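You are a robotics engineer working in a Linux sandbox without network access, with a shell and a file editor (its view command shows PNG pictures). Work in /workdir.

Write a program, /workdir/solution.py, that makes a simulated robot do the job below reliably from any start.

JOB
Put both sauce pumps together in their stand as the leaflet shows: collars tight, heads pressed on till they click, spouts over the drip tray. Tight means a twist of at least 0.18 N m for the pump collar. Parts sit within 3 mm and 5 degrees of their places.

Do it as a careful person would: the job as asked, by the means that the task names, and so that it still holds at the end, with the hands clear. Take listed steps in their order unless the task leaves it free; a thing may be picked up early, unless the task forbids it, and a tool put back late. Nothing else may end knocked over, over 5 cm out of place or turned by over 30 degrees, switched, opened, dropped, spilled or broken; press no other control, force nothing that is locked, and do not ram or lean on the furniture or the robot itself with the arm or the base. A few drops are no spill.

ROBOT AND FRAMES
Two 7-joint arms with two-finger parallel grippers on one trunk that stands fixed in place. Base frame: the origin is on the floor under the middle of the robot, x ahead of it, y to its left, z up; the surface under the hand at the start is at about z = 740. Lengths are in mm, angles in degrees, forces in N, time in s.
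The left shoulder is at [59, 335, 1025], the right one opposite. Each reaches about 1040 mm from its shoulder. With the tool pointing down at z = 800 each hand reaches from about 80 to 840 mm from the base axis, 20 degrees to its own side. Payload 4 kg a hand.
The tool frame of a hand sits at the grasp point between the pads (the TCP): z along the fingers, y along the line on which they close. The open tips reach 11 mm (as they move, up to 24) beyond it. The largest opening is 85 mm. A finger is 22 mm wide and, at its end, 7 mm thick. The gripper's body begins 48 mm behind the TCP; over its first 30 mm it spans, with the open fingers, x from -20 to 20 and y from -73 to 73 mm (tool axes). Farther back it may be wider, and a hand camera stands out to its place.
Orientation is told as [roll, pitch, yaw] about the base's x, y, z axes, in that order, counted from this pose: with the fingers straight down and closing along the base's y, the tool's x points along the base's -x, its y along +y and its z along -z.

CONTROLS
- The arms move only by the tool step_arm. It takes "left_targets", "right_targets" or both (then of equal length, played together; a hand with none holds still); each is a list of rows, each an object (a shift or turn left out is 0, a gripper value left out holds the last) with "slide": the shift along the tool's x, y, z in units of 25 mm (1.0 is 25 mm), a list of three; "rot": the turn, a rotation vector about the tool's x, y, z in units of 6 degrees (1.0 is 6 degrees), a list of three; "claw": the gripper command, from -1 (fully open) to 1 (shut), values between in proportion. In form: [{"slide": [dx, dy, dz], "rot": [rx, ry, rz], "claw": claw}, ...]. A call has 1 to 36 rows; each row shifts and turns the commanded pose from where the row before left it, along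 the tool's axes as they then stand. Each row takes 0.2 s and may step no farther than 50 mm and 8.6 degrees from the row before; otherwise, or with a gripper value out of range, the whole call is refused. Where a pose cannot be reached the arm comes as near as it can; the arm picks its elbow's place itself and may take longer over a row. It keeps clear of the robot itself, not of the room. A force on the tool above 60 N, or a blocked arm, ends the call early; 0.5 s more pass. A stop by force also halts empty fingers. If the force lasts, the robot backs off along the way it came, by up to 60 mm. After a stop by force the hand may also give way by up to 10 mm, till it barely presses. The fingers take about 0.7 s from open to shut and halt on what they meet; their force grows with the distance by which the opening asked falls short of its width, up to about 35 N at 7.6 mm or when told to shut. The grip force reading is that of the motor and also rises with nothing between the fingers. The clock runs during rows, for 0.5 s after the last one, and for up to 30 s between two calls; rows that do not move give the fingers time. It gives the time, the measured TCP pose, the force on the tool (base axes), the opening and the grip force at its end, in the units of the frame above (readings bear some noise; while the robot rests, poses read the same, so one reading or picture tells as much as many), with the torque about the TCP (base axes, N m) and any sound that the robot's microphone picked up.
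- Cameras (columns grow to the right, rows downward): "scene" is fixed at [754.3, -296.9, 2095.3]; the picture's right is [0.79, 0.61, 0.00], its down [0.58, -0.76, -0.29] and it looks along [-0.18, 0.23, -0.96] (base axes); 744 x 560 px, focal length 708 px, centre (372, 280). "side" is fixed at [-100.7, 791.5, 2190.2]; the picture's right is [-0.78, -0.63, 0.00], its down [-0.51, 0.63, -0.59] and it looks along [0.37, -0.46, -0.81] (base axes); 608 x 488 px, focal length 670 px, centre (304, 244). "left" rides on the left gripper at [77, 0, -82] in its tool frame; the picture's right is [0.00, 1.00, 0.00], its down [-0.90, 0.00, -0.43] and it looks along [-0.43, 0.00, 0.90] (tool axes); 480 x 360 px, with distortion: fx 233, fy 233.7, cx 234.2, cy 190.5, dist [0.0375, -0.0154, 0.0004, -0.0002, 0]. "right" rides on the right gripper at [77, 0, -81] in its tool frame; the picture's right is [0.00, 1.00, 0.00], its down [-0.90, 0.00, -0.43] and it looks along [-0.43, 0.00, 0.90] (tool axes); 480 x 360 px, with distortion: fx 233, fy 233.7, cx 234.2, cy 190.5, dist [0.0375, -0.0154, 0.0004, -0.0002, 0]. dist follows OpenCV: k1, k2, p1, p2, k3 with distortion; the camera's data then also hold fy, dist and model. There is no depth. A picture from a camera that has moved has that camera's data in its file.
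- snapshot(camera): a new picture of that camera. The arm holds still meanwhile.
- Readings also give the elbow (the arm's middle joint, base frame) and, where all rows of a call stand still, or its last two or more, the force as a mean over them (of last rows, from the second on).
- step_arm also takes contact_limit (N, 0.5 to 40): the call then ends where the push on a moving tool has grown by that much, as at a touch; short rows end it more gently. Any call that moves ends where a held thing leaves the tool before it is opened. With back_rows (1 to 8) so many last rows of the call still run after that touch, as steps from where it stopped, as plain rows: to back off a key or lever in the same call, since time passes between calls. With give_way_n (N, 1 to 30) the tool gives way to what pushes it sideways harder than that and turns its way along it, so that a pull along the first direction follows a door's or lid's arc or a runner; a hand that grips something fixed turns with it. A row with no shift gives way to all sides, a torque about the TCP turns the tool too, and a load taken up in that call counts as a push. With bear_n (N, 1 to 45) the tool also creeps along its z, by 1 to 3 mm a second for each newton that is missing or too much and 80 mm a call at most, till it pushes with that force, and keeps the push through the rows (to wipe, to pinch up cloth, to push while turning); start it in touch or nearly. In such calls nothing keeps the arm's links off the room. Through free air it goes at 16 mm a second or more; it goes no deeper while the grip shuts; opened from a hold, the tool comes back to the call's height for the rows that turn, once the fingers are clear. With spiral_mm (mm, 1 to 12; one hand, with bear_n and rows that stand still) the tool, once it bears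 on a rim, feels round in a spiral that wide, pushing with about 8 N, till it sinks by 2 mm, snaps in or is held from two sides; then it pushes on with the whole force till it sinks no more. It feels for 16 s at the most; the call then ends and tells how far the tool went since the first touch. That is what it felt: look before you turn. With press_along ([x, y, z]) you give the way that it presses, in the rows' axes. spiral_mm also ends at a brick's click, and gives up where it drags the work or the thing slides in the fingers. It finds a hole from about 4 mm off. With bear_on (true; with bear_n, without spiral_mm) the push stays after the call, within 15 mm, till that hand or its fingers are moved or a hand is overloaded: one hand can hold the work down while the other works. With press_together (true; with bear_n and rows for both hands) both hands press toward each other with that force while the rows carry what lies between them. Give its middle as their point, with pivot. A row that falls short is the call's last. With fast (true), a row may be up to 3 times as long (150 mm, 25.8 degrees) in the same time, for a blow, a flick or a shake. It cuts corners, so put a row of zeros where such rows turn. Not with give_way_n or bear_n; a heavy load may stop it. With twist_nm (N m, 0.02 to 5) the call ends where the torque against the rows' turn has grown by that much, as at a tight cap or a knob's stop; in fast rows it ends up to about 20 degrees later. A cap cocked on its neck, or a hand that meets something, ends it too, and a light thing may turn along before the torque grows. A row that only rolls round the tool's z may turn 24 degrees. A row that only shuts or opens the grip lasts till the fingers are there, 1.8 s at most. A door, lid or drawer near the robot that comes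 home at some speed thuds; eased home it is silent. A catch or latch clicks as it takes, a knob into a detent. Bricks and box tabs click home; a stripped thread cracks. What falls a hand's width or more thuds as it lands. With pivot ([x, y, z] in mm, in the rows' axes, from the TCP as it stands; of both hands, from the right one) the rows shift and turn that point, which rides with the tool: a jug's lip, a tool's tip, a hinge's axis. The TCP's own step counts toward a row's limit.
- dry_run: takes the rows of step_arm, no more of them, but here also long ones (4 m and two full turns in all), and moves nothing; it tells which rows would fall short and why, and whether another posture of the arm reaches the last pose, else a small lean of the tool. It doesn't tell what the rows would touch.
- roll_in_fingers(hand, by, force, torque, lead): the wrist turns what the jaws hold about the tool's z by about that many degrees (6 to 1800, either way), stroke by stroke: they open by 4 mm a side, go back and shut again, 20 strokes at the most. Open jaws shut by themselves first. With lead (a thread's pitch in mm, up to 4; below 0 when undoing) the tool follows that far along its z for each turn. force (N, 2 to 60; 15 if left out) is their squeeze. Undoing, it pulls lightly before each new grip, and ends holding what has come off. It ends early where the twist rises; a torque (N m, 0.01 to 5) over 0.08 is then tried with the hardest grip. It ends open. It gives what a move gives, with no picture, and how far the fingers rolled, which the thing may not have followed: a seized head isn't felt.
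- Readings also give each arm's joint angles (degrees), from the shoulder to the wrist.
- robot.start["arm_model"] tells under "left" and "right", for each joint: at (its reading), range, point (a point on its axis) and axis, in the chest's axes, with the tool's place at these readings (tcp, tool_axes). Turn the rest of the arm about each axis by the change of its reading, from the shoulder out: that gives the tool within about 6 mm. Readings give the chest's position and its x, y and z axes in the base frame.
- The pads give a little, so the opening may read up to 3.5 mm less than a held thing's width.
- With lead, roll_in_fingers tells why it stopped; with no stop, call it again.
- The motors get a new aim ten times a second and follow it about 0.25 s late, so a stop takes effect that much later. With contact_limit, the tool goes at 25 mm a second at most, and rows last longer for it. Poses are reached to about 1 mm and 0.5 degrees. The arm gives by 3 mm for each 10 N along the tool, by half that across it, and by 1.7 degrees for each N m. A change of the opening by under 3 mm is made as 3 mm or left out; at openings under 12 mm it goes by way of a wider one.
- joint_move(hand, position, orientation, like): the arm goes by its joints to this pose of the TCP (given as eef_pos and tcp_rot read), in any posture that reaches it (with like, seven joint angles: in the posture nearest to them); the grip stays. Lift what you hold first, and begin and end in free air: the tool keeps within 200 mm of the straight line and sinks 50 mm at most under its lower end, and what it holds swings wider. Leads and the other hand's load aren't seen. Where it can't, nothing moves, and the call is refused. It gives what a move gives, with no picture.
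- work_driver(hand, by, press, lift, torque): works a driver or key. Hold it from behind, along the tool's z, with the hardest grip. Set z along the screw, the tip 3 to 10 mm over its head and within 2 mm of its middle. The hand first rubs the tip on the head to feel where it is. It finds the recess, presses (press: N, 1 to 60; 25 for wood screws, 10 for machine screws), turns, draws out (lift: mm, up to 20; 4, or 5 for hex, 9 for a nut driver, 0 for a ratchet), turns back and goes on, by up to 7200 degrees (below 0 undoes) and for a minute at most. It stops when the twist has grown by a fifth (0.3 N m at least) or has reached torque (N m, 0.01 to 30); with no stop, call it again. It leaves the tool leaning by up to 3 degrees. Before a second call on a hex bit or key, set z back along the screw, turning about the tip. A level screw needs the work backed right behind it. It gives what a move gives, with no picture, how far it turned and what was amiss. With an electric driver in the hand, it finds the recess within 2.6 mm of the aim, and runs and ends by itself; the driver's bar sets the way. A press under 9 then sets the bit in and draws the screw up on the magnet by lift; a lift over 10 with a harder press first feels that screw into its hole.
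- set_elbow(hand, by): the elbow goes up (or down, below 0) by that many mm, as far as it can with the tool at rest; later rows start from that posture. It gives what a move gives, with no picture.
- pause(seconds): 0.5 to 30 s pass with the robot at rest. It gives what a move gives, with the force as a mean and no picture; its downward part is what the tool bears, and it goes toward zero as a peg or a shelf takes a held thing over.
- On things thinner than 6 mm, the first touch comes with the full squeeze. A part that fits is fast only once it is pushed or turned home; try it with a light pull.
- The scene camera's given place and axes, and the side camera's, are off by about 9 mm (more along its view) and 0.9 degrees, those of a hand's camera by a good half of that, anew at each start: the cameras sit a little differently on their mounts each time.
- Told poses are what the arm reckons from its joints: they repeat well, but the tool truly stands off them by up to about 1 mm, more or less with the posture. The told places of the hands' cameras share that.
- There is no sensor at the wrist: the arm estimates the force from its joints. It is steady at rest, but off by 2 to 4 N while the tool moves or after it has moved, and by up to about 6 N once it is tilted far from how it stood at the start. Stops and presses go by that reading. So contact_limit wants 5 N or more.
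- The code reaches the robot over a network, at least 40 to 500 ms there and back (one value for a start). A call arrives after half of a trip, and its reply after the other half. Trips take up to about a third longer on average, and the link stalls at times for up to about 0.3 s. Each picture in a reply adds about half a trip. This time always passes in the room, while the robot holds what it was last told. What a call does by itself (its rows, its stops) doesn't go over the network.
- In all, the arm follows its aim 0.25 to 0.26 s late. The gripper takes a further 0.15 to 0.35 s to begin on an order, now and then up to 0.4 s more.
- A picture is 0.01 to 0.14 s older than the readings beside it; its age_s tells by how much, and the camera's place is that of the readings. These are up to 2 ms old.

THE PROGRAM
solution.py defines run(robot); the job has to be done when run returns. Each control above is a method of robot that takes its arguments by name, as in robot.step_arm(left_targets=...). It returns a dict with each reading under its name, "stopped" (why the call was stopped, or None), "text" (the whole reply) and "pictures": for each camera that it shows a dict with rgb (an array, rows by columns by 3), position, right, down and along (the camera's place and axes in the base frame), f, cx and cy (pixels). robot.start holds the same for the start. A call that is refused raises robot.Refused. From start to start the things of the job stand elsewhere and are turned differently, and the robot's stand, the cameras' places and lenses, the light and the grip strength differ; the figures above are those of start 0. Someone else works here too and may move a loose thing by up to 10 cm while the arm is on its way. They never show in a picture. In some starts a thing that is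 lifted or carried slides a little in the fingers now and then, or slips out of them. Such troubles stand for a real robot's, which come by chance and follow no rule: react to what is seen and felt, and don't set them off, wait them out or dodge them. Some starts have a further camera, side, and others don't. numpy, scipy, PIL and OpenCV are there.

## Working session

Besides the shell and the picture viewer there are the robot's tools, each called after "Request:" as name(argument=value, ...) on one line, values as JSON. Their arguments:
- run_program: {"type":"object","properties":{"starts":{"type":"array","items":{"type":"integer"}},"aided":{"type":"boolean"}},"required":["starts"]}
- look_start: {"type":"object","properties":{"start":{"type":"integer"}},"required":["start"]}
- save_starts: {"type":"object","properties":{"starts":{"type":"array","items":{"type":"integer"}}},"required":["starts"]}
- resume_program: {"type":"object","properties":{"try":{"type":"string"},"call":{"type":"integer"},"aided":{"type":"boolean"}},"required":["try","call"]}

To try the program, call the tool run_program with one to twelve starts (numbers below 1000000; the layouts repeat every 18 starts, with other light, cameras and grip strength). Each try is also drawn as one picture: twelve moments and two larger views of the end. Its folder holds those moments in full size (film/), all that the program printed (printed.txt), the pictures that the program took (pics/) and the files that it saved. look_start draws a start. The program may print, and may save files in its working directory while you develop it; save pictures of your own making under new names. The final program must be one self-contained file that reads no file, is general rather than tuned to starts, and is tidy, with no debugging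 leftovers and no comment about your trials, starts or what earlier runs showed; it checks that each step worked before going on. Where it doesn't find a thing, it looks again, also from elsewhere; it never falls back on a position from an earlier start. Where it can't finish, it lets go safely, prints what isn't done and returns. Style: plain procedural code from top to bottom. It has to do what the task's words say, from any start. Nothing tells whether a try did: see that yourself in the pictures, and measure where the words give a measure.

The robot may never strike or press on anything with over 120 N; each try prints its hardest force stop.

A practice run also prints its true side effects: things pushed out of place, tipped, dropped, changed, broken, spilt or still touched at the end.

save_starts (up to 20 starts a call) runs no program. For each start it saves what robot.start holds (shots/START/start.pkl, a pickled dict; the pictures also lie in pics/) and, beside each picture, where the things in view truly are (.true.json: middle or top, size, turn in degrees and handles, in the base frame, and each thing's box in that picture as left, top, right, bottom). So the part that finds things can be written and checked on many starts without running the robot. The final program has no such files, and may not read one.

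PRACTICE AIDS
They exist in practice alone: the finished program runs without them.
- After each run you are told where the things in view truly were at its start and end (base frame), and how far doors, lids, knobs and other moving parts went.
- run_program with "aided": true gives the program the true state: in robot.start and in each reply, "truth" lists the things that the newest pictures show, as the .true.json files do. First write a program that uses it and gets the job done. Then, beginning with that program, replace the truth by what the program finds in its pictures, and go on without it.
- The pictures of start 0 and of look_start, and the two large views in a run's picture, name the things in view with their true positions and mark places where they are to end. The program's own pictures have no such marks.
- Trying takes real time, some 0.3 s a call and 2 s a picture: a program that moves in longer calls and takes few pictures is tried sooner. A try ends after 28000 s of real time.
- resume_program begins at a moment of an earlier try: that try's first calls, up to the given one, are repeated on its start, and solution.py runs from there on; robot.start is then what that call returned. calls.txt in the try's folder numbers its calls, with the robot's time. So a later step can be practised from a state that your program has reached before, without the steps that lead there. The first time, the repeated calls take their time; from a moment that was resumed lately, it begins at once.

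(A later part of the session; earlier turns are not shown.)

```bash
cd /workdir && cat src/f_plan.py; sed -n 322,378p src/g_job.py
```

```text
# ---------------------------------------------------------------- room to move

held = {}       # while something is carried: the grip, the part and how it sits in the tool frame
misses = []     # the tool poses at which a grip has failed
hand_models = {}
OPENING = 13    # how much wider than a part the fingers open


def hand_model(width, spare=0):
    """The hand as it closes on something this wide, with its pads short of that by spare."""
    key = round(width), spare
    if key not in hand_models:
        hand_models[key] = shape(gripper(key[0] + spare, min(key[0] + OPENING, 85)), 1000)
    return hand_models[key]


def gap_to(model, T, points):
    """The least distance between a hand at this pose and any of the points, up to 25."""
    local = apply(inv(T), points)
    local = local[(local[:, 2] < 50) & (abs(local[:, 1]) < 100) & (abs(local[:, 0] - 22) < 103)]
    return min(clearance(model, local).min(), 25) if len(local) else 25


def gap_to_room(model, T):
    return min(gap_to(model, T, room['clutter']), apply(T, model['corners'])[:, 1].min() - room['wall'])


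def gap(model, T, points):
    """The least distance between a hand and the points, the room, the table and what lies flat on it."""
    corners = apply(T, model['corners'])
    return min(gap_to(model, T, points), gap_to_room(model, T), (corners[:, 2] - ground(corners, 2)).min())


def obstacles(near, *but):
    """Points of the things round a place, and of the edges of the flat ones close to it."""
    points = np.vstack([bulk(t) for t in things if all(t is not other for other in but)])
    rims = np.vstack([apply(t['T'], p) for t in things if t['kind'] in FLAT for p, _ in SHAPE[t['kind']]['creases']])
    return np.vstack([points[(points[:, 2] > TABLE + 11) & (norm(points[:, :2] - near[:2], axis=1) < 380)],
                      rims[norm(rims - near, axis=1) < 110]])


def travel_level():
    return max([TABLE + 115] + [bulk(t)[:, 2].max() for t in things if t is not held.get('part')]) + 18


def raised(T, points, level):
    """Each pose lifted till all of these points of the tool frame lie over the level."""
    T = T.copy()
    T[..., 2, 3] = np.maximum(T[..., 2, 3], level - (T[..., 2, :3] @ points.T).min(-1))
    return T


def route(hand, start, goal, model, points, roll=None):
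    """Up from the start, over all things and clear of the room, and down to the goal."""
    level = travel_level()
    first, last = raised(start, points, level), raised(goal, points, level)
    way = [first]
    for T in sweep(hand, first, last, roll)[:-1]:
        T = raised(T, points, level)
        for _ in range(12):
            if min(gap_to_room(model, T) - 12, apply(T, points)[:, 1].min() - room['wall'] - 12) > 0:
                break
            T = shift(*10 * unit((np.array([420, 0, 0]) - T[:3, 3]) * [1, 1, 0])) @ T
        way.append(T)
    return way + [last, goal]


def carried(hand):
    """The hand as it is now, and its outermost points together with those of its load."""
    if held.get('hand') != hand:
        model = hand_model(reading[hand + '_width'] - OPENING)
        return model, model['corners']
    model = hand_model(reading[hand + '_width'])
    return model, np.vstack([model['corners'], apply(held['sits'], SHAPE[held['part']['kind']]['bulk'])])


def travel(hand, goal, tries=4):
    """The elbow strays as the hand turns; the right arm, which has the wall beside it, goes in legs to set it back."""
    way = route(hand, aim[hand], goal, *carried(hand), SIDE[hand] * reading[hand + '_joint angles'][6])
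    turning = sum(norm(motion(inv(a) @ b)[3:] * [2.5, 2.5, 1]) for a, b in zip(way, way[1:]))
    for leg in np.array_split(way, 1 + int(turning / 110) * (hand == 'right')):
        stopped = move(hand, *leg)
        keep_elbow_up(hand)
        if stopped:
            break
    if stopped and 'left the tool' not in stopped:
        if not tries:
            raise GiveUp('the %s arm was stopped on its way' % hand)
        move(hand, shift(*unit(np.array([420, 0, 1200]) - aim[hand][:3, 3]) * 50) @ aim[hand])
        travel(hand, goal, tries - 1)


def camera_over(x, y, z, yaw, lean):
    """The tool pose that brings the camera to a point; with a lean of 25 it looks straight down."""
    return shift(x, y, z) @ turn(Z, yaw) @ turn(Y, lean) @ DOWN @ shift(-77, 0, 82)


def park(hand):
    T = camera_over(410, 340 * SIDE[hand], 1110, 180, 0)
    if norm(T - aim[hand]) > 10:
        travel(hand, T)


def take_turn(hand):
    """Clears the table for this hand."""
    park(OTHER[hand])


# ---------------------------------------------------------------- grips

STANDOFF = 55   # how far back along the fingers a grip begins
MEETING_STANDOFF = 90   # the same where one hand takes a part from the other


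def grips(kind, point, width, yaws, tilts, depths, extra=0, axis=np.eye(4)):
    """Ways to hold a part, each with the tool's pose in the part's frame.

    The pads touch at the point, where the part is this wide, one of the depths behind the fingertips.
    The hand is tilted off the z of axis by an angle between the two tilts, and turned about it by one of the yaws.
    """
    found = []
    for yaw, tilt, depth in itertools.product(yaws, range(-165, 181, 15), depths):
        T = shift(*point) @ axis @ turn(Z, yaw) @ turn(Y, tilt) @ DOWN @ shift(z=depth - fingertip(width))
        if tilts[0] <= abs(tilt) <= tilts[1] and gap_to(hand_model(width, 4), T, SHAPE[kind]['bulk']) > 1.2:
            found.append(dict(T=T, width=width, point=np.array(point, float),
                              price=min(angle(abs(T[:3, 2]), Z) / 20, 3) + depths[0] - depth + extra))
    return found


# The grips with which a part is set into its place, and further ones for taking it up when it has fallen over.
JAR_GRIPS = grips('strawberry jar', (0, 0, 67), 54, [90], (0, 60), [12]) + \
    grips('strawberry jar', (0, 0, 67), 74, [0], (0, 60), [12], 2)
GRIPS = {
    'strawberry jar': JAR_GRIPS,
    'chocolate jar': JAR_GRIPS,
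    'lid': grips('lid', (0, 0, 19), 32, range(0, 180, 15), (0, 30), [8, 5]),
    'barrel': grips('barrel', (0, 0, 89), 29.5, [0], (0, 75), [8, 5]),
    'ball': [g for x in (0, 5, -5, 8, -8) for g in grips('ball', (x, 0, 0), 14, [0], (0, 0), [4.5, 3], abs(x) / 3)],
    'plunger': grips('plunger', (0, 0, 83), 11, [0], (0, 90), [10, 6]),
    'collar': grips('collar', (0, 0, 17), 42, [0], (0, 60), [9, 6]),
    'head': grips('head', (0, 0, 24), 33.5, range(0, 360, 15), (0, 45), [11, 7]),
    'tray': grips('tray', (64, 0, 16.5), 41, [0, 180], (45, 60), [4]) +
    [g for x in (0, 45) for g in grips('tray', (x, 0, 12), 41, [0], (0, 15), [6])],
}
ANY, ACROSS, LENGTHWISE = (0, 180), (45, 135), turn(X, 90)
JAR_RESCUES = [g for side in (-1, 0, 1) for x, y, width, yaw in ((0, 25, 54, 90), (15, 0, 74, 0)) for z in (12, 66)
               for g in grips('strawberry jar', (side * x, side * y, z), width, [yaw], (45, 180), [12], 1)]
RESCUES = {
    'strawberry jar': JAR_RESCUES,
    'chocolate jar': JAR_RESCUES,
    'lid': [g for y in (0, 24, -24) for g in grips('lid', (0, y, 7), 58, [90], (135, 180), [6], abs(y) / 8)] +
    grips('lid', (0, 0, 7), 78, [0], (135, 180), [6], 3) + grips('lid', (0, 0, 2), 47, [90], (180, 180), [2.5], 4),
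    'barrel': [g for z in (12, 28, 44, 60, 72) for g in grips('barrel', (0, 0, z), 22, [0], (45, 180), [7, 3], abs(z - 44) / 16 + 1)],
    'ball': [],
    'plunger': [g for z in (20, 36, 48, 80, 88) for g in grips('plunger', (0, 0, z), 11.5, [0], ACROSS, [5, 2.5], 2)] +
    grips('plunger', (0, 0, 7), 12.8, [0], (60, 180), [5], 4),
    'collar': grips('collar', (0, 0, 9), 42, [0], (120, 180), [9]) + grips('collar', (0, 0, 13), 42, [0], (75, 105), [6], 2) +
    grips('collar', (0, 0, 13.3), 26.6, [0], (0, 0), [-3], 3, LENGTHWISE),
    'head': grips('head', (0, 0, 7), 23.4, range(0, 360, 30), (75, 180), [6]) +
    [g for y in (-35, -60) for g in grips('head', (0, y, 16), 7.6, range(0, 360, 15), (90, 90), [5, 2.5], 2, LENGTHWISE)] +
    grips('head', (0, 0, 13.1), 26.3, [0], ANY, [2], 3, LENGTHWISE),
    'tray': [g for x in (20, 50) for g in grips('tray', (x, 0, 6), 41, [0], (135, 180), [6], x / 25)] +
    [g for x in (-45, 0, 45) for g in grips('tray', (x, 0, 8.5), 17, [0], ANY, [-6], 2, LENGTHWISE) if abs(g['T'][1, 2]) > 0.8],
}


def symmetries(kind):
    """The turns that leave a part as it is."""
    step, tilts = (8, (0, -15, 15, -30, 30)) if kind == 'ball' else (KINDS[kind][1] or 15, (0,))
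    return np.array([turn(Z, a) @ turn(Y, tilt) for a in range(0, 360, step) for tilt in tilts])


def holds(part, pose, choices, seated=False, without=None):
    """For each of the numbered grips, the ways to hold the part at this pose, on the table or in its place.

    Each way has the tool's pose, the poses in which the hand comes and goes over all things, empty and loaded,
    and the poses close to things that it passes. They are sorted by their strain.
    """
    found, level, kind = {}, travel_level(), part['kind']
    turns, centre = symmetries(kind), middle(body(kind, pose))
    points = obstacles(centre, part, without)
    for number, grip in choices.items():
        hand, model, T = grip['hand'], hand_model(grip['width']), pose @ turns @ grip['T']
        barred = T[:, 2, 2] > 0.1 if seated else (T[:, 2, 2] > -0.4) | (SIDE[hand] * T[:, 1, 3] < -130)
        if barred.all():
            continue
        load = np.vstack([model['corners'], apply(inv(grip['T']), SHAPE[kind]['corners'])])
        back, waiting = T @ shift(z=-STANDOFF), T.copy()
        close = [T, shift(z=45) @ T]
        if seated:
            waiting[:, :3, 3] -= 45 * pose[:3, 1] if kind == 'tray' else 40 * unit(T[:, :3, 0] * [1, 1, 0])
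            close = [T] + [shift(z=z) @ P for P in (back, waiting) for z in (15, 60, 105) if kind == 'tray']
        clear = [raised(back, model['corners'], level), raised(waiting, load, level), raised(T, load, level)]
        cost = strain(hand, np.array([T, back] + clear)).max(0) + 2 * (1 + T[:, 2, 2]) + grip['price'] / 2
        cost += 2 * sum((norm(T[:, :3, 3] - miss[:3, 3], axis=1) < 20) & (abs(T[:, :3, 1] @ miss[:3, 1]) > 0.9) for miss in misses)
        cost += ((abs(wrist_roll(hand, T) - wrist_roll(hand, clear[0])) - 25).clip(0) / 15) ** 2
        cost[barred] = np.inf
        ways = [dict(strain=cost[i], kind=kind, grip=grip, model=model, points=points, pose=pose @ turns[i], symmetry=turns[i],
                     tool=T[i], empty=clear[0][i], loaded=clear[1][i], close=[P[i] for P in close], clear=[P[i] for P in clear])
                for i in np.argsort(cost) if cost[i] < np.inf]
        if ways:
            found[number] = ways
    return found


def crowding(way):
    """The price of how near the hand comes to things on this way."""
    least = 25
    for T in way['close']:
        least = min(least, gap(way['model'], T, way['points']))
        if least < room['least gap']:
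            return np.inf
    least = min([least] + [gap_to_room(way['model'], T) - 4 for T in way['clear']])
    return np.inf if least < room['least gap'] else 12 * np.exp(-least / 3)


def cheapest(ways):
    best = dict(price=np.inf)
    for way in ways:
        if way['strain'] >= best['price'] - 0.3:
            break
        if 'price' not in way:
            way['price'] = way['strain'] + crowding(way)
        best = min(best, way, key=lambda w: w['price'])
    return best


def joined(part, starts, ends, count):
    """The cheapest plans that take a part from one pose to another with one grip."""
    plans = []
    for least, choice in sorted((starts[c][0]['strain'] + ends[c][0]['strain'], c) for c in starts if c in ends):
        if len(plans) >= count and least >= plans[count - 1]['price']:
            break
        start = cheapest(starts[choice])
        end = cheapest(ends[choice]) if start['price'] < np.inf else start
        if end['price'] < np.inf:
            plans.append(dict(price=start['price'] + end['price'], part=part, start=start, end=end))
            plans.sort(key=lambda plan: plan['price'])
    return plans


def feasible(plan):
    """Asks the robot whether the arm can go the whole way of a plan."""
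    a, b = plan['start'], plan['end']
    hand = a['grip']['hand']
    take_turn(hand)
    there = sweep(hand, aim[hand], a['empty'], SIDE[hand] * reading[hand + '_joint angles'][6])
    across = sweep(hand, a['loaded'], b['loaded'])
    return in_reach(hand, there[::1 + len(there) // 12] + [a['empty'], a['tool'], a['loaded']] +
                    across[::1 + len(across) // 12] + [b['loaded'], b['tool'], b['empty']])


def free_places(part, rest=(0, 0), apart=25):
    """Poses in which the part would lie in this way, level and apart from all else, in no particular order."""
    kind = part['kind']
    standing = np.vstack([bulk(t) for t in things if t is not part])
    standing = cKDTree(np.vstack([standing[standing[:, 2] > TABLE + 12], bulk(things[0]), room['clutter']])[:, :2])
    lying = resting(kind, rest) @ shift(z=2 * (kind == 'ball'))
    for x, y, yaw in np.random.default_rng(0).permutation(lattice(range(340, 661, 40), range(-340, 341, 40), range(0, 360, 20))):
        pose = shift(x, y, TABLE) @ turn(Z, yaw) @ lying
        points = apply(pose, SHAPE[kind]['inside'])
        if points[:, 0].min() > room['near'] + 15 and standing.query(points[:, :2])[0].min() > apart:
            under = ground(np.vstack([points + offset for offset in lattice((-7, 7), (-7, 7), [0])]))
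            if np.ptp(under) == 0:
                yield shift(z=under[0] - TABLE) @ pose


def numbered(choices):
    return dict(enumerate(dict(grip, hand=hand) for grip in choices for hand in HANDS))


def takings(part, without=None):
    """The ways to take a part up as it lies."""
    return holds(part, part['T'], numbered(GRIPS[part['kind']] + RESCUES[part['kind']]), without=without)


def usable(options):
    """The grips that have a free way."""
    return {number: ways[0]['grip'] for number, ways in options.items() if cheapest(ways)['price'] < np.inf}


def detours(part, starts, ends):
    """Plans that stand a part where it can be taken anew for the goal."""
    takes, gives = {n: grip for n, grip in usable(starts).items() if grip['T'][2, 2] < -0.4}, usable(ends)
    plans = []
    for pose in itertools.islice(free_places(part), 400 * bool(takes and gives)):
        first = joined(part, starts, holds(part, pose, takes), 1)
        second = joined(part, holds(part, pose, gives), ends, 1) if first else []
        plans += [dict(first[0], price=first[0]['price'] + plan['price'], detour=True) for plan in second[:1]]
        if len(plans) > 20:
            break
    return plans


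def clearings(part, starts, ends=None):
    """Plans that only move a part to where it has more room."""
    takes, plans = usable(starts), []
    for rest in KINDS[part['kind']][2] * bool(takes):
        for pose in itertools.islice(free_places(part, rest, 40), 60):
            plans += [dict(plan, detour=True) for plan in joined(part, starts, holds(part, pose, takes), 1)[:1]]
        if plans:
            break
    return plans


def unblockings(part, starts, ends):
    """Plans that move a neighbour without which the part could be taken."""
    for other in loose(neighbours(part, 150)):
        plans = clearings(other, takings(other)) if usable(takings(part, other)) else []
        if plans:
            return plans
    return []


def meeting(start):
    """The best pose in the air at which the other hand can take a part that is held in this way, and its grip."""
    giver, kind = start['grip']['hand'], start['kind']
    poses = np.array([pose_with_roll(giver, np.array([540, 60, 1050]), unit(np.array([x, -SIDE[giver], z])), roll)
                      for x, z, roll in lattice((-0.3, 0, 0.3, 0.7), (-0.7, -0.3, 0, 0.2), range(-135, 136, 15))])
    own, choices = strain(giver, poses), []
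    for grip, symmetry in itertools.product(GRIPS[kind], symmetries(kind)[::1 if KINDS[kind][1] else 2]):
        across = inv(start['grip']['T']) @ symmetry @ grip['T']
        if across[2, 2] < 0.4 and grip['price'] < 2.5:
            taking = np.array([poses @ across, poses @ across @ shift(z=-MEETING_STANDOFF)])
            cost = own + strain(OTHER[giver], taking).max(0) + grip['price'] + 2 * (1 + across[2, 2])
            choices.append((np.where(SIDE[giver] * taking[0, :, 1, 2] > 0.2, cost, np.inf), grip, symmetry, across))
    for cost, grip, symmetry, across in sorted(choices, key=lambda choice: choice[0].min()):
        model = hand_model(grip['width'])
        if cost.min() < np.inf and gap_to(start['model'], inv(across), model['bulk']) > 5:
            for i in np.argsort(cost)[:12]:
                both = (start['model'], poses[i]), (model, poses[i] @ across @ shift(z=-MEETING_STANDOFF))
                if all(gap_to_room(m, T) > 15 and apply(T, m['corners'])[:, 2].min() > TABLE + 190 for m, T in both):
                    return dict(price=cost[i], symmetry=symmetry, grip=dict(grip, hand=OTHER[giver]),
                                tool=poses[i], loaded=poses[i], empty=poses[i])
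    return dict(price=np.inf)


def handovers(part, starts, ends):
    """Plans that turn a part over by passing it to the other hand."""
    plans = []
    for start in sorted((cheapest(ways) for ways in starts.values()), key=lambda way: way['price'])[:25]:
        end = meeting(start) if start['price'] < np.inf and len(plans) < 5 else dict(price=np.inf)
        if end['price'] < np.inf:
            plans.append(dict(price=start['price'] + end['price'], part=part, start=start, end=end, handover=True))
    return plans


def dragging(part):
    """The best way to drag a part into the open under the shut fingertips: the hand and its poses at the start and the end."""
    points, model = bulk(part), hand_model(0)
    top = min(points[points[:, 2] > points[:, 2].max() - 1.5], key=lambda point: norm(point - middle(part)))
    near = obstacles(top, part)
    standing = cKDTree(np.vstack([near, room['clutter']])[:, :2])

    def freedom(offset):
        moved = points[:, :2] + offset[:2]
        spaces = np.min([standing.query(moved)[0], moved[:, 0] - room['near'], moved[:, 1] - room['wall']], 0)
        return 0.02 * norm(middle(part) + offset - [450, 0, TABLE]) + np.exp(-spaces / 15).mean() * 40

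    pull = min((turn(Z, a)[:3, 0] for a in range(0, 360, 15)), key=lambda d: sum(freedom(far * d) for far in (10, 20, 35)))
    ways = []
    for hand, (x, y, roll) in itertools.product(HANDS, lattice(*[(-0.5, -0.3, -0.15, 0, 0.15, 0.3, 0.5)] * 2, range(-120, 121, 20))):
        along = unit(np.array([x, y, -1]))
        T = pose_with_roll(hand, top - 5 * pull - fingertip(0) * along, along, roll)
        close = np.array([T, shift(*34 * pull) @ T])
        clear = raised(close, model['corners'], travel_level())
        cost = strain(hand, np.vstack([close, clear])).max() + 6 * np.hypot(x, y) - 2 * abs(T[:3, 0] @ pull)
        ways.append(dict(strain=cost, hand=hand, model=model, points=near, close=close, clear=clear))
    return cheapest(sorted(ways, key=lambda way: way['strain']))


def make_plan(parts, goal, least_gap):
    """The best way to bring one of the parts to the goal; else to where it can be taken anew; else to make room for it."""
    room['least gap'] = least_gap
    options = [(part, takings(part), holds(part, goal, numbered(GRIPS[part['kind']]), True)) for part in parts]
    for planner in (lambda *option: joined(*option, 8), detours, handovers, clearings, unblockings):
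        for plan in sorted([plan for option in options for plan in planner(*option)], key=lambda plan: plan['price'])[:30]:
            if feasible(plan):
                return plan
    return None
        way = min(ways + [dict(part['taken'], price=1000)], key=lambda way: way['price'])
    if holding():
        travel(hand, way['loaded'])
    if holding():
        fit_in_hand(look(hand))
        T = way['pose'] @ inv(held['sits'])
        move(hand, shift(z=40) @ T)
        for _ in range(3):
            if holding() and tool(hand)[2, 3] > T[2, 3] + 6:
                move(hand, shift(z=-6) @ T, step=20, contact_limit=6)
    if holding():
        part['T'] = way['pose']
    else:
        part['T'] = tool(hand) @ held['sits']
        dropped.append(part['kind'])
        forget(part)
    let_go(hand, held['width'])


def drag_out(part):
    """Drags a part that no grip reaches away from what it lies against, if there is a way."""
    way = dragging(part)
    if way['price'] < np.inf:
        hand, (start, end) = way['hand'], way['close']
        take_turn(hand)
        set_fingers(hand, 0)
        travel(hand, shift(z=20) @ start)
        if move(hand, shift(z=-4) @ start, step=10, contact_limit=6):
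            press(hand, bear_n=8)
            move(hand, end @ inv(start) @ aim[hand], step=3, bear_n=8, press_along=(-start[2, :3]).tolist())
        move(hand, shift(z=30) @ aim[hand], step=10)


def hand_over(way):
    """Passes the part to the other hand, if that gets hold of it."""
    giver, width, part, grip = held['hand'], held['width'], held['part'], way['grip']
    travel(giver, way['tool'])
    if holding():
        fit_in_hand(look(giver))
        part['T'] = part['T'] @ way['symmetry']
        set_fingers(grip['hand'], min(grip['width'] + OPENING, 85))
        travel(grip['hand'], part['T'] @ grip['T'] @ shift(z=-MEETING_STANDOFF))
    if holding() and grasp(part, grip):
        let_go(giver, width, MEETING_STANDOFF)
    take_turn(held['hand'])


# ---------------------------------------------------------------- fitting parts together

# For each kind: what it goes into, the mouth of that, how far under the mouth its foot ends up,
# how far over that place it is let go, and by how much it may stop short of that and still be in.
SEATS = {
    'strawberry jar': ('stand', (-POCKET_X, POCKET_Y, 45), 36.7, 0, 12),
    'chocolate jar': ('stand', (POCKET_X, POCKET_Y, 45), 36.7, 0, 12),
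    'lid': ('jar', (0, 0, 78), 6, 0, 2.7),
    'barrel': ('lid', (0, 0, 24), 85, 9, 12),
    'ball': ('barrel', (0, 0, 93), 83, 90, 3),
```

```bash
cd /workdir && cat src/*.py > solution.py && cp solution.py /tmp/clean_051.py && cp -r src /tmp/src_051 && python3 -m pyflakes solution.py 2>&1 | head; grep -n "open(\|pickle\|truth\|import os\|print(" solution.py; wc -l solution.py; md5sum solution.py
```

```text
python3.13: No module named pyflakes
2029:        print('Both pumps are put together.')
2032:        print('Stopped: %s. Not in place: %s.' % (reason, ', '.join(left + ['drip tray'] * ('tray' not in pumps[0])) or 'a spout'))
2036:        print('The hands are not clear: %s.' % reason)
2036 solution.py
9bdef0dfcf50a24d057ca6969c14561d  solution.py
```

Request:
run_program(starts=[348,349,350,351,352,353,354,355,356,357,358,359])

```text
start 348: the program ran to its end; ended at 927 s after 416 calls; force stops 0; side effects: none; picture: runs/051_start348/film.png
truly, at the start (base frame, mm): pump stand middle [511.0, -12.0, 762.0], turned -95.0 degrees; strawberry jar middle [540.0, 271.0, 789.0], turned -167.0 degrees; jar lid middle [556.0, 160.0, 762.0], turned -150.0 degrees; pump barrel middle [297.0, 215.0, 796.0], turned -27.0 degrees; valve ball middle [443.0, 351.0, 747.0], turned 96.0 degrees; pump plunger middle [347.0, 315.0, 801.0], turned 98.0 degrees; chocolate jar middle [556.0, -289.0, 789.0], turned -93.0 degrees; jar lid middle [468.0, -397.0, 752.0], turned -76.0 degrees; pump barrel middle [486.0, -322.0, 796.0], turned -177.0 degrees; valve ball middle [511.0, -215.0, 757.0], turned 8.0 degrees; pump plunger middle [489.0, -262.0, 801.0], turned 15.0 degrees; drip tray middle [313.0, -217.0, 759.0], turned 71.0 degrees;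 pump collar middle [348.0, 128.0, 760.0], turned 100.0 degrees; pump head middle [401.0, 273.0, 763.0], turned -14.0 degrees; pump collar middle [407.0, -257.0, 763.0], turned -162.0 degrees; pump head middle [604.0, -414.0, 753.0], turned 21.0 degrees
truly, at the end (base frame, mm): pump stand middle [511.0, -12.0, 762.0], turned -95.0 degrees; strawberry jar middle [552.0, 32.0, 787.0], turned -95.0 degrees; jar lid middle [551.0, 32.0, 832.0], turned 85.0 degrees; pump barrel middle [544.0, -64.0, 806.0], turned -38.0 degrees; pump plunger middle [544.0, -64.0, 842.0], turned 70.0 degrees; chocolate jar middle [544.0, -64.0, 787.0], turned -96.0 degrees; jar lid middle [544.0, -64.0, 832.0], turned -97.0 degrees; pump barrel middle [552.0, 32.0, 806.0], turned -131.0 degrees; valve ball middle [552.0, 32.0, 770.0], turned 52.0 degrees; pump plunger middle [551.0, 32.0, 842.0], turned 40.0 degrees; drip tray middle [457.0, -8.0, 757.0], turned -95.0 degrees; pump collar middle [551.0, 32.0, 846.0], turned 155.0 degrees; pump head middle [508.0, -61.0, 895.0], turned -95.0 degrees; pump collar middle [544.0, -64.0, 846.0], turned 153.0 degrees; pump head middle [516.0, 34.0, 895.0], turned -94.0 degrees; pump parts board middle [440.0, -245.0, 759.0], turned -90.0 degrees
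Both pumps are put together.

start 349: the program ran to its end; ended at 947 s after 457 calls; force stops 0; side effects: none; picture: runs/051_start349/film.png
truly, at the start (base frame, mm): pump stand middle [462.0, -23.0, 762.0], turned -93.0 degrees; strawberry jar middle [574.0, 311.0, 789.0], turned -96.0 degrees; jar lid middle [569.0, 146.0, 762.0], turned 70.0 degrees; pump barrel middle [470.0, 276.0, 796.0], turned 163.0 degrees; valve ball middle [433.0, 387.0, 747.0], turned -127.0 degrees; pump plunger middle [288.0, 284.0, 801.0], turned 144.0 degrees; chocolate jar middle [555.0, -300.0, 789.0], turned -90.0 degrees; jar lid middle [568.0, -206.0, 762.0], turned 116.0 degrees; pump barrel middle [458.0, -283.0, 796.0], turned 160.0 degrees; valve ball middle [588.0, -361.0, 747.0], turned 73.0 degrees; pump plunger middle [428.0, -364.0, 791.0], turned -172.0 degrees; drip tray middle [286.0, -277.0, 759.0], turned -111.0 degrees; pump collar middle [413.0, 134.0, 760.0], turned 21.0 degrees; pump head middle [356.0, 271.0, 763.0], turned -1.0 degrees; pump collar middle [380.0, -180.0, 763.0], turned -90.0 degrees; pump head middle [380.0, -276.0, 763.0], turned 0.0 degrees
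truly, at the end (base frame, mm): pump stand middle [462.0, -23.0, 762.0], turned -93.0 degrees; strawberry jar middle [501.0, 24.0, 787.0], turned -94.0 degrees; jar lid middle [497.0, -73.0, 832.0], turned 85.0 degrees; pump barrel middle [501.0, 23.0, 806.0], turned 144.0 degrees; valve ball middle [501.0, 23.0, 770.0], turned -164.0 degrees; pump plunger middle [497.0, -72.0, 842.0], turned 10.0 degrees; chocolate jar middle [497.0, -73.0, 787.0], turned -94.0 degrees; jar lid middle [502.0, 24.0, 832.0], turned -94.0 degrees; pump barrel middle [497.0, -73.0, 806.0], turned -176.0 degrees; pump plunger middle [501.0, 23.0, 842.0], turned -130.0 degrees; drip tray middle [407.0, -20.0, 757.0], turned -93.0 degrees; pump collar middle [502.0, 24.0, 846.0], turned 90.0 degrees; pump head middle [461.0, -70.0, 895.0], turned -93.0 degrees; pump collar middle [497.0, -73.0, 846.0], turned -153.0 degrees; pump head middle [465.0, 24.0, 895.0], turned -91.0 degrees; pump parts board middle [423.0, 249.0, 759.0], turned -91.0 degrees
Both pumps are put together.

start 350: the program ran to its end; ended at 829 s after 422 calls; force stops 0; side effects: none; picture: runs/051_start350/film.png
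truly, at the start (base frame, mm): pump stand middle [472.0, -53.0, 762.0], turned -143.0 degrees; strawberry jar middle [555.0, 250.0, 789.0], turned -90.0 degrees; jar lid middle [555.0, 145.0, 762.0], turned -90.0 degrees; pump barrel middle [311.0, 178.0, 796.0], turned -7.0 degrees; valve ball middle [451.0, 338.0, 747.0], turned -82.0 degrees; pump plunger middle [481.0, 240.0, 801.0], turned -156.0 degrees; chocolate jar middle [592.0, -343.0, 789.0], turned 38.0 degrees; jar lid middle [555.0, -245.0, 762.0], turned -90.0 degrees; pump barrel middle [461.0, -416.0, 786.0], turned -24.0 degrees; valve ball middle [401.0, -291.0, 757.0], turned 180.0 degrees; pump plunger middle [421.0, -361.0, 801.0], turned 72.0 degrees; drip tray middle [301.0, -348.0, 759.0], turned 26.0 degrees; pump collar middle [417.0, 113.0, 763.0], turned 141.0 degrees; pump head middle [394.0, 227.0, 763.0], turned -61.0 degrees; pump collar middle [380.0, -230.0, 763.0], turned -90.0 degrees; pump head middle [577.0, -441.0, 753.0], turned 118.0 degrees
truly, at the end (base frame, mm): pump stand middle [472.0, -53.0, 762.0], turned -143.0 degrees; strawberry jar middle [533.0, -55.0, 787.0], turned -144.0 degrees; jar lid middle [457.0, -112.0, 832.0], turned 35.0 degrees; pump barrel middle [533.0, -55.0, 806.0], turned -18.0 degrees; valve ball middle [533.0, -55.0, 770.0], turned -120.0 degrees; pump plunger middle [533.0, -55.0, 842.0], turned 170.0 degrees; chocolate jar middle [456.0, -112.0, 787.0], turned 36.0 degrees; jar lid middle [533.0, -55.0, 832.0], turned -145.0 degrees; pump barrel middle [457.0, -112.0, 806.0], turned 28.0 degrees; valve ball middle [457.0, -112.0, 770.0], turned -164.0 degrees; pump plunger middle [456.0, -112.0, 842.0], turned 119.0 degrees; drip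 tray middle [439.0, -11.0, 757.0], turned 37.0 degrees; pump collar middle [533.0, -55.0, 846.0], turned 148.0 degrees; pump head middle [511.0, -27.0, 895.0], turned -143.0 degrees; pump collar middle [457.0, -112.0, 846.0], turned -99.0 degrees; pump head middle [435.0, -83.0, 895.0], turned -143.0 degrees
Both pumps are put together.

start 351: the program ran to its end; ended at 949 s after 408 calls; force stops 0; side effects: none; picture: runs/051_start351/film.png
truly, at the start (base frame, mm): pump stand middle [545.0, -57.0, 762.0], turned -91.0 degrees; strawberry jar middle [683.0, 178.0, 784.0], turned 175.0 degrees; jar lid middle [594.0, 336.0, 754.0], turned -114.0 degrees; pump barrel middle [347.0, 230.0, 796.0], turned -150.0 degrees; valve ball middle [513.0, 91.0, 757.0], turned -69.0 degrees; pump plunger middle [586.0, 259.0, 801.0], turned 21.0 degrees; chocolate jar middle [576.0, -342.0, 789.0], turned 24.0 degrees; jar lid middle [598.0, -232.0, 762.0], turned -46.0 degrees; pump barrel middle [643.0, -430.0, 786.0], turned -109.0 degrees; valve ball middle [510.0, -207.0, 757.0], turned 71.0 degrees; pump plunger middle [450.0, -414.0, 791.0], turned -58.0 degrees; drip tray middle [332.0, -207.0, 759.0], turned -62.0 degrees; pump collar middle [507.0, 318.0, 759.0], turned -176.0 degrees; pump head middle [436.0, 291.0, 760.0], turned -169.0 degrees; pump collar middle [430.0, -230.0, 763.0], turned -90.0 degrees; pump head middle [430.0, -326.0, 763.0], turned 0.0 degrees
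truly, at the end (base frame, mm): pump stand middle [545.0, -57.0, 762.0], turned -91.0 degrees; strawberry jar middle [584.0, -9.0, 787.0], turned 88.0 degrees; jar lid middle [584.0, -9.0, 832.0], turned 87.0 degrees; pump barrel middle [582.0, -105.0, 806.0], turned 118.0 degrees; valve ball middle [584.0, -9.0, 770.0], turned 138.0 degrees; pump plunger middle [585.0, -9.0, 842.0], turned -6.0 degrees; chocolate jar middle [582.0, -106.0, 787.0], turned 88.0 degrees; jar lid middle [582.0, -106.0, 832.0], turned 87.0 degrees; pump barrel middle [584.0, -9.0, 806.0], turned -66.0 degrees; valve ball middle [582.0, -105.0, 770.0], turned 132.0 degrees; pump plunger middle [582.0, -105.0, 842.0], turned -16.0 degrees; drip tray middle [491.0, -55.0, 757.0], turned 89.0 degrees; pump collar middle [584.0, -9.0, 846.0], turned 49.0 degrees; pump head middle [546.0, -105.0, 895.0], turned -90.0 degrees; pump collar middle [582.0, -106.0, 846.0], turned -134.0 degrees; pump head middle [549.0, -8.0, 895.0], turned -91.0 degrees
Both pumps are put together.

start 352: the program ran to its end; ended at 845 s after 420 calls; force stops 0; side effects: none; picture: runs/051_start352/film.png
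truly, at the start (base frame, mm): pump stand middle [493.0, -4.0, 762.0], turned 180.0 degrees; strawberry jar middle [636.0, 297.0, 785.0], turned -176.0 degrees; jar lid middle [522.0, 148.0, 762.0], turned 141.0 degrees; pump barrel middle [544.0, 305.0, 796.0], turned 16.0 degrees; valve ball middle [394.0, 166.0, 757.0], turned 21.0 degrees; pump plunger middle [283.0, 232.0, 801.0], turned 123.0 degrees; chocolate jar middle [605.0, -319.0, 789.0], turned -58.0 degrees; jar lid middle [532.0, -215.0, 762.0], turned -99.0 degrees; pump barrel middle [613.0, -199.0, 796.0], turned 36.0 degrees; valve ball middle [456.0, -202.0, 757.0], turned -166.0 degrees; pump plunger middle [531.0, -393.0, 791.0], turned 107.0 degrees; drip tray middle [266.0, -313.0, 756.0], turned 108.0 degrees; pump collar middle [342.0, 168.0, 763.0], turned 169.0 degrees; pump head middle [309.0, 298.0, 760.0], turned -106.0 degrees; pump collar middle [510.0, -300.0, 763.0], turned -150.0 degrees; pump head middle [408.0, -307.0, 760.0], turned 5.0 degrees
truly, at the end (base frame, mm): pump stand middle [493.0, -4.0, 762.0], turned 180.0 degrees; strawberry jar middle [541.0, -41.0, 787.0], turned 179.0 degrees; jar lid middle [542.0, -41.0, 832.0], turned 178.0 degrees; pump barrel middle [445.0, -41.0, 806.0], turned -33.0 degrees; valve ball middle [445.0, -41.0, 770.0], turned 166.0 degrees; pump plunger middle [445.0, -42.0, 842.0], turned 22.0 degrees; chocolate jar middle [445.0, -41.0, 787.0], turned -2.0 degrees; jar lid middle [445.0, -41.0, 832.0], turned 177.0 degrees; pump barrel middle [542.0, -40.0, 806.0], turned 51.0 degrees; valve ball middle [542.0, -40.0, 770.0], turned -13.0 degrees; pump plunger middle [542.0, -40.0, 842.0], turned 135.0 degrees; drip tray middle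 [493.0, 50.0, 757.0], turned 179.0 degrees; pump collar middle [445.0, -41.0, 846.0], turned 135.0 degrees; pump head middle [445.0, -6.0, 895.0], turned -180.0 degrees; pump collar middle [542.0, -41.0, 846.0], turned -177.0 degrees; pump head middle [542.0, -4.0, 895.0], turned 180.0 degrees
Both pumps are put together.

start 353: the program ran to its end; ended at 907 s after 439 calls; force stops 0; side effects: none; picture: runs/051_start353/film.png
truly, at the start (base frame, mm): pump stand middle [412.0, 2.0, 762.0], turned -33.0 degrees; strawberry jar middle [545.0, 267.0, 789.0], turned 85.0 degrees; jar lid middle [586.0, 186.0, 762.0], turned 86.0 degrees; pump barrel middle [301.0, 218.0, 796.0], turned 143.0 degrees; valve ball middle [354.0, 195.0, 757.0], turned -138.0 degrees; pump plunger middle [381.0, 303.0, 801.0], turned -89.0 degrees; chocolate jar middle [555.0, -300.0, 789.0], turned -90.0 degrees; jar lid middle [530.0, -201.0, 762.0], turned 20.0 degrees; pump barrel middle [455.0, -310.0, 796.0], turned -90.0 degrees; valve ball middle [475.0, -271.0, 757.0], turned -107.0 degrees; pump plunger middle [456.0, -385.0, 791.0], turned 102.0 degrees; drip tray middle [284.0, -307.0, 759.0], turned -118.0 degrees; pump collar middle [457.0, 401.0, 753.0], turned -170.0 degrees; pump head middle [282.0, 296.0, 760.0], turned -90.0 degrees; pump collar middle [395.0, -212.0, 763.0], turned 127.0 degrees; pump head middle [601.0, -412.0, 753.0], turned -38.0 degrees
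truly, at the end (base frame, mm): pump stand middle [412.0, 2.0, 762.0], turned -33.0 degrees; strawberry jar middle [392.0, 59.0, 787.0], turned -34.0 degrees; jar lid middle [392.0, 58.0, 832.0], turned 146.0 degrees; pump barrel middle [392.0, 59.0, 806.0], turned 139.0 degrees; valve ball middle [392.0, 59.0, 770.0], turned -157.0 degrees; pump plunger middle [392.0, 59.0, 842.0], turned -122.0 degrees; chocolate jar middle [473.0, 8.0, 787.0], turned -34.0 degrees; jar lid middle [474.0, 8.0, 832.0], turned -35.0 degrees; pump barrel middle [474.0, 8.0, 806.0], turned -51.0 degrees; valve ball middle [474.0, 8.0, 770.0], turned -108.0 degrees; pump plunger middle [474.0, 9.0, 842.0], turned 149.0 degrees; drip tray middle [382.0, -43.0, 757.0], turned -32.0 degrees; pump collar middle [474.0, 8.0, 846.0], turned -168.0 degrees; pump head middle [373.0, 28.0, 895.0], turned -33.0 degrees; pump collar middle [392.0, 58.0, 846.0], turned 138.0 degrees; pump head middle [455.0, -22.0, 895.0], turned -32.0 degrees
Both pumps are put together.

start 354: the program ran to its end; ended at 834 s after 422 calls; force stops 0; side effects: none; picture: runs/051_start354/film.png
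truly, at the start (base frame, mm): pump stand middle [359.0, 2.0, 762.0], turned -121.0 degrees; strawberry jar middle [524.0, 286.0, 789.0], turned 176.0 degrees; jar lid middle [558.0, 369.0, 758.0], turned 90.0 degrees; pump barrel middle [368.0, 215.0, 796.0], turned -179.0 degrees; valve ball middle [559.0, 81.0, 747.0], turned 15.0 degrees; pump plunger middle [443.0, 218.0, 801.0], turned 43.0 degrees; chocolate jar middle [541.0, -321.0, 789.0], turned -64.0 degrees; jar lid middle [568.0, -187.0, 762.0], turned 56.0 degrees; pump barrel middle [416.0, -390.0, 786.0], turned 87.0 degrees; valve ball middle [424.0, -340.0, 757.0], turned -148.0 degrees; pump plunger middle [465.0, -216.0, 801.0], turned 5.0 degrees; drip tray middle [310.0, -245.0, 759.0], turned -90.0 degrees; pump collar middle [512.0, 200.0, 763.0], turned 159.0 degrees; pump head middle [308.0, 286.0, 763.0], turned 15.0 degrees; pump collar middle [380.0, -180.0, 763.0], turned -90.0 degrees; pump head middle [380.0, -276.0, 763.0], turned 0.0 degrees
truly, at the end (base frame, mm): pump stand middle [359.0, 2.0, 762.0], turned -121.0 degrees; strawberry jar middle [416.0, 24.0, 787.0], turned -122.0 degrees; jar lid middle [367.0, -60.0, 832.0], turned -123.0 degrees; pump barrel middle [366.0, -59.0, 806.0], turned 147.0 degrees; valve ball middle [417.0, 25.0, 770.0], turned -32.0 degrees; pump plunger middle [416.0, 24.0, 842.0], turned 16.0 degrees; chocolate jar middle [367.0, -59.0, 787.0], turned -122.0 degrees; jar lid middle [417.0, 24.0, 832.0], turned 58.0 degrees; pump barrel middle [417.0, 25.0, 806.0], turned 143.0 degrees; pump plunger middle [367.0, -59.0, 842.0], turned 15.0 degrees; drip tray middle [314.0, 30.0, 757.0], turned 59.0 degrees; pump collar middle [417.0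, 24.0, 846.0], turned 57.0 degrees; pump head middle [336.0, -41.0, 895.0], turned -121.0 degrees; pump collar middle [367.0, -60.0, 846.0], turned -105.0 degrees; pump head middle [385.0, 42.0, 895.0], turned -120.0 degrees; pump parts board middle [440.0, -245.0, 759.0], turned -90.0 degrees
Both pumps are put together.

start 355: the program ran to its end; ended at 826 s after 417 calls; force stops 0; side effects: none; picture: runs/051_start355/film.png
truly, at the start (base frame, mm): pump stand middle [511.0, -38.0, 762.0], turned -180.0 degrees; strawberry jar middle [436.0, 213.0, 789.0], turned 86.0 degrees; jar lid middle [503.0, 333.0, 758.0], turned 150.0 degrees; pump barrel middle [348.0, 238.0, 796.0], turned -91.0 degrees; valve ball middle [635.0, 86.0, 747.0], turned 62.0 degrees; pump plunger middle [544.0, 222.0, 801.0], turned -94.0 degrees; chocolate jar middle [651.0, -414.0, 785.0], turned -99.0 degrees; jar lid middle [594.0, -235.0, 762.0], turned -90.0 degrees; pump barrel middle [520.0, -328.0, 796.0], turned -128.0 degrees; valve ball middle [665.0, -326.0, 747.0], turned -82.0 degrees; pump plunger middle [484.0, -252.0, 801.0], turned 96.0 degrees; drip tray middle [377.0, -348.0, 759.0], turned 33.0 degrees; pump collar middle [438.0, 78.0, 760.0], turned 175.0 degrees; pump head middle [320.0, 160.0, 760.0], turned -51.0 degrees; pump collar middle [419.0, -220.0, 763.0], turned -90.0 degrees; pump head middle [536.0, -430.0, 753.0], turned 93.0 degrees
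truly, at the end (base frame, mm): pump stand middle [511.0, -38.0, 762.0], turned -180.0 degrees; strawberry jar middle [560.0, -74.0, 787.0], turned -1.0 degrees; jar lid middle [560.0, -75.0, 832.0], turned 178.0 degrees; pump barrel middle [463.0, -76.0, 806.0], turned -122.0 degrees; valve ball middle [463.0, -76.0, 770.0], turned -58.0 degrees; pump plunger middle [463.0, -76.0, 842.0], turned -127.0 degrees; chocolate jar middle [463.0, -75.0, 787.0], turned 179.0 degrees; jar lid middle [463.0, -76.0, 832.0], turned 178.0 degrees; pump barrel middle [560.0, -74.0, 806.0], turned -98.0 degrees; valve ball middle [560.0, -74.0, 770.0], turned -58.0 degrees; pump plunger middle [559.0, -74.0, 842.0], turned 120.0 degrees; drip tray middle [512.0, 17.0, 757.0], turned 0.0 degrees; pump collar middle [463.0, -76.0, 846.0], turned 99.0 degrees; pump head middle [463.0, -40.0, 895.0], turned -179.0 degrees; pump collar middle [560.0, -75.0, 846.0], turned -89.0 degrees; pump head middle [559.0, -38.0, 895.0], turned -180.0 degrees
Both pumps are put together.

start 356: the program ran to its end; ended at 903 s after 440 calls; force stops 0; side effects: none; picture: runs/051_start356/film.png
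truly, at the start (base frame, mm): pump stand middle [622.0, -3.0, 762.0], turned 105.0 degrees; strawberry jar middle [687.0, 322.0, 789.0], turned -150.0 degrees; jar lid middle [516.0, 166.0, 762.0], turned 5.0 degrees; pump barrel middle [555.0, 310.0, 796.0], turned -90.0 degrees; valve ball middle [579.0, 382.0, 747.0], turned 21.0 degrees; pump plunger middle [533.0, 253.0, 801.0], turned -166.0 degrees; chocolate jar middle [685.0, -382.0, 779.0], turned -92.0 degrees; jar lid middle [630.0, -282.0, 762.0], turned -170.0 degrees; pump barrel middle [752.0, -310.0, 753.0], turned 94.0 degrees; valve ball middle [519.0, -334.0, 757.0], turned 100.0 degrees; pump plunger middle [538.0, -234.0, 801.0], turned -125.0 degrees; drip tray middle [385.0, -198.0, 759.0], turned -100.0 degrees; pump collar middle [430.0, 347.0, 763.0], turned -9.0 degrees; pump head middle [395.0, 236.0, 763.0], turned 145.0 degrees; pump collar middle [480.0, -180.0, 763.0], turned -90.0 degrees; pump head middle [532.0, -394.0, 753.0], turned 99.0 degrees
truly, at the end (base frame, mm): pump stand middle [622.0, -3.0, 762.0], turned 105.0 degrees; strawberry jar middle [599.0, -59.0, 787.0], turned -76.0 degrees; jar lid middle [574.0, 34.0, 832.0], turned -77.0 degrees; pump barrel middle [599.0, -59.0, 806.0], turned -75.0 degrees; valve ball middle [573.0, 33.0, 770.0], turned -169.0 degrees; pump plunger middle [573.0, 33.0, 842.0], turned 176.0 degrees; chocolate jar middle [574.0, 34.0, 787.0], turned -76.0 degrees; jar lid middle [599.0, -59.0, 832.0], turned -77.0 degrees; pump barrel middle [573.0, 33.0, 806.0], turned -176.0 degrees; valve ball middle [599.0, -59.0, 770.0], turned 121.0 degrees; pump plunger middle [600.0, -59.0, 842.0], turned -103.0 degrees; drip tray middle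 [673.0, 12.0, 757.0], turned -75.0 degrees; pump collar middle [574.0, 34.0, 846.0], turned -53.0 degrees; pump head middle [608.0, 43.0, 895.0], turned 105.0 degrees; pump collar middle [599.0, -59.0, 846.0], turned -74.0 degrees; pump head middle [634.0, -49.0, 895.0], turned 105.0 degrees
Both pumps are put together.

start 357: the program ran to its end; ended at 924 s after 416 calls; force stops 0; side effects: none; picture: runs/051_start357/film.png
truly, at the start (base frame, mm): pump stand middle [500.0, -1.0, 762.0], turned -79.0 degrees; strawberry jar middle [555.0, 300.0, 789.0], turned -90.0 degrees; jar lid middle [503.0, 407.0, 752.0], turned -160.0 degrees; pump barrel middle [455.0, 310.0, 796.0], turned -90.0 degrees; valve ball middle [586.0, 349.0, 757.0], turned -7.0 degrees; pump plunger middle [408.0, 328.0, 801.0], turned -1.0 degrees; chocolate jar middle [550.0, -380.0, 785.0], turned 43.0 degrees; jar lid middle [589.0, -215.0, 762.0], turned 174.0 degrees; pump barrel middle [441.0, -386.0, 786.0], turned 100.0 degrees; valve ball middle [529.0, -215.0, 757.0], turned -100.0 degrees; pump plunger middle [497.0, -264.0, 801.0], turned 3.0 degrees; drip tray middle [310.0, -245.0, 759.0], turned -90.0 degrees; pump collar middle [556.0, 155.0, 763.0], turned 29.0 degrees; pump head middle [358.0, 256.0, 763.0], turned 86.0 degrees; pump collar middle [380.0, -180.0, 763.0], turned -90.0 degrees; pump head middle [380.0, -276.0, 763.0], turned 0.0 degrees
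truly, at the end (base frame, mm): pump stand middle [500.0, -1.0, 762.0], turned -79.0 degrees; strawberry jar middle [527.0, 53.0, 787.0], turned -80.0 degrees; jar lid middle [546.0, -40.0, 832.0], turned 100.0 degrees; pump barrel middle [546.0, -40.0, 806.0], turned -125.0 degrees; valve ball middle [546.0, -40.0, 770.0], turned -98.0 degrees; pump plunger middle [546.0, -40.0, 842.0], turned -38.0 degrees; chocolate jar middle [546.0, -40.0, 787.0], turned 100.0 degrees; jar lid middle [528.0, 53.0, 832.0], turned -80.0 degrees; pump barrel middle [528.0, 53.0, 806.0], turned 143.0 degrees; valve ball middle [528.0, 53.0, 770.0], turned -75.0 degrees; pump plunger middle [528.0, 53.0, 842.0], turned 26.0 degrees; drip tray middle [447.0, -12.0, 757.0], turned 101.0 degrees; pump collar middle [546.0, -40.0, 846.0], turned 24.0 degrees; pump head middle [493.0, 47.0, 895.0], turned -80.0 degrees; pump collar middle [528.0, 53.0, 846.0], turned -172.0 degrees; pump head middle [511.0, -47.0, 895.0], turned -79.0 degrees
Both pumps are put together.

start 358: the program ran to its end; ended at 952 s after 447 calls; force stops 0; side effects: none; picture: runs/051_start358/film.png
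truly, at the start (base frame, mm): pump stand middle [502.0, -62.0, 762.0], turned -93.0 degrees; strawberry jar middle [608.0, 265.0, 786.0], turned -96.0 degrees; jar lid middle [512.0, 109.0, 762.0], turned -65.0 degrees; pump barrel middle [457.0, 199.0, 796.0], turned 48.0 degrees; valve ball middle [380.0, 102.0, 757.0], turned -26.0 degrees; pump plunger middle [316.0, 211.0, 801.0], turned -114.0 degrees; chocolate jar middle [590.0, -444.0, 784.0], turned -158.0 degrees; jar lid middle [584.0, -292.0, 762.0], turned 4.0 degrees; pump barrel middle [393.0, -322.0, 796.0], turned 175.0 degrees; valve ball middle [513.0, -352.0, 757.0], turned 179.0 degrees; pump plunger middle [366.0, -372.0, 801.0], turned 163.0 degrees; drip tray middle [284.0, -199.0, 759.0], turned -116.0 degrees; pump collar middle [517.0, 335.0, 753.0], turned -160.0 degrees; pump head middle [366.0, 214.0, 763.0], turned 179.0 degrees; pump collar middle [390.0, -270.0, 763.0], turned -97.0 degrees; pump head middle [430.0, -449.0, 753.0], turned -99.0 degrees
truly, at the end (base frame, mm): pump stand middle [502.0, -62.0, 762.0], turned -93.0 degrees; strawberry jar middle [542.0, -16.0, 787.0], turned -94.0 degrees; jar lid middle [542.0, -16.0, 832.0], turned -95.0 degrees; pump barrel middle [542.0, -16.0, 806.0], turned 26.0 degrees; valve ball middle [538.0, -112.0, 770.0], turned -53.0 degrees; pump plunger middle [538.0, -111.0, 842.0], turned 162.0 degrees; chocolate jar middle [538.0, -111.0, 787.0], turned 86.0 degrees; jar lid middle [538.0, -111.0, 832.0], turned -95.0 degrees; pump barrel middle [538.0, -112.0, 806.0], turned -161.0 degrees; valve ball middle [542.0, -16.0, 770.0], turned -133.0 degrees; pump plunger middle [541.0, -16.0, 842.0], turned -165.0 degrees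; drip tray middle [449.0, -58.0, 757.0], turned -93.0 degrees; pump collar middle [542.0, -16.0, 846.0], turned -146.0 degrees; pump head middle [505.0, -15.0, 895.0], turned -92.0 degrees; pump collar middle [538.0, -111.0, 846.0], turned -99.0 degrees; pump head middle [502.0, -109.0, 895.0], turned -94.0 degrees
Both pumps are put together.

start 359: the program ran to its end; ended at 844 s after 442 calls; force stops 0; side effects: none; picture: runs/051_start359/film.png
truly, at the start (base frame, mm): pump stand middle [558.0, -5.0, 762.0], turned 167.0 degrees; strawberry jar middle [730.0, 289.0, 786.0], turned 62.0 degrees; jar lid middle [674.0, 186.0, 762.0], turned -110.0 degrees; pump barrel middle [425.0, 316.0, 796.0], turned 93.0 degrees; valve ball middle [423.0, 142.0, 757.0], turned -103.0 degrees; pump plunger middle [489.0, 323.0, 801.0], turned 149.0 degrees; chocolate jar middle [661.0, -367.0, 786.0], turned -48.0 degrees; jar lid middle [669.0, -227.0, 762.0], turned -58.0 degrees; pump barrel middle [551.0, -399.0, 786.0], turned -32.0 degrees; valve ball middle [555.0, -199.0, 757.0], turned -24.0 degrees; pump plunger middle [554.0, -239.0, 801.0], turned -91.0 degrees; drip tray middle [381.0, -281.0, 759.0], turned -88.0 degrees; pump collar middle [498.0, 132.0, 761.0], turned 83.0 degrees; pump head middle [386.0, 232.0, 763.0], turned 14.0 degrees; pump collar middle [484.0, -161.0, 763.0], turned -11.0 degrees; pump head middle [478.0, -268.0, 763.0], turned -1.0 degrees
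truly, at the end (base frame, mm): pump stand middle [558.0, -5.0, 762.0], turned 167.0 degrees; strawberry jar middle [598.0, -51.0, 787.0], turned -14.0 degrees; jar lid middle [504.0, -31.0, 832.0], turned 166.0 degrees; pump barrel middle [504.0, -32.0, 806.0], turned 55.0 degrees; valve ball middle [598.0, -50.0, 770.0], turned -96.0 degrees; pump plunger middle [504.0, -32.0, 842.0], turned 110.0 degrees; chocolate jar middle [504.0, -31.0, 787.0], turned -13.0 degrees; jar lid middle [598.0, -51.0, 832.0], turned -15.0 degrees; pump barrel middle [598.0, -50.0, 806.0], turned -2.0 degrees; valve ball middle [504.0, -32.0, 770.0], turned 152.0 degrees; pump plunger middle [597.0, -50.0, 842.0], turned -68.0 degrees; drip tray middle [570.0, 49.0, 757.0], turned -13.0 degrees; pump collar middle [504.0, -31.0, 846.0], turned 18.0 degrees; pump head middle [512.0, 3.0, 895.0], turned 167.0 degrees; pump collar middle [598.0, -51.0, 846.0], turned -8.0 degrees; pump head middle [605.0, -15.0, 895.0], turned 168.0 degrees
Both pumps are put together.
```

```bash
cd /workdir && head -5 runs/051_start349/calls.txt; for d in runs/051_*; do echo "$d left:$(grep -c 'left the tool' $d/calls.txt) thud:$(grep -ci 'thud' $d/calls.txt) pause:$(grep -c 'pause' $d/calls.txt) click:$(grep -ci 'click\|snap[^s]' $d/calls.txt) roll:$(grep -c roll_in $d/calls.txt)"; done; grep -h "roll_in" runs/051_start349/calls.txt | cut -c1-300
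```

```text
1 1.3 s set_elbow
2 5.2 s step_arm
3 8.9 s step_arm
4 16.4 s step_arm
5 16.6 s snapshot
runs/051_start348 left:0 thud:0 pause:0 click:0 roll:2
runs/051_start349 left:0 thud:0 pause:1 click:0 roll:2
runs/051_start350 left:0 thud:0 pause:0 click:0 roll:2
runs/051_start351 left:0 thud:0 pause:0 click:0 roll:2
runs/051_start352 left:0 thud:0 pause:0 click:0 roll:2
runs/051_start353 left:0 thud:0 pause:1 click:0 roll:2
runs/051_start354 left:0 thud:0 pause:0 click:0 roll:2
runs/051_start355 left:0 thud:0 pause:0 click:0 roll:2
runs/051_start356 left:0 thud:0 pause:0 click:0 roll:2
runs/051_start357 left:0 thud:0 pause:0 click:0 roll:2
runs/051_start358 left:0 thud:0 pause:0 click:0 roll:2
runs/051_start359 left:0 thud:0 pause:0 click:0 roll:2
275 556.8 s roll_in_fingers
311 683.2 s roll_in_fingers
```

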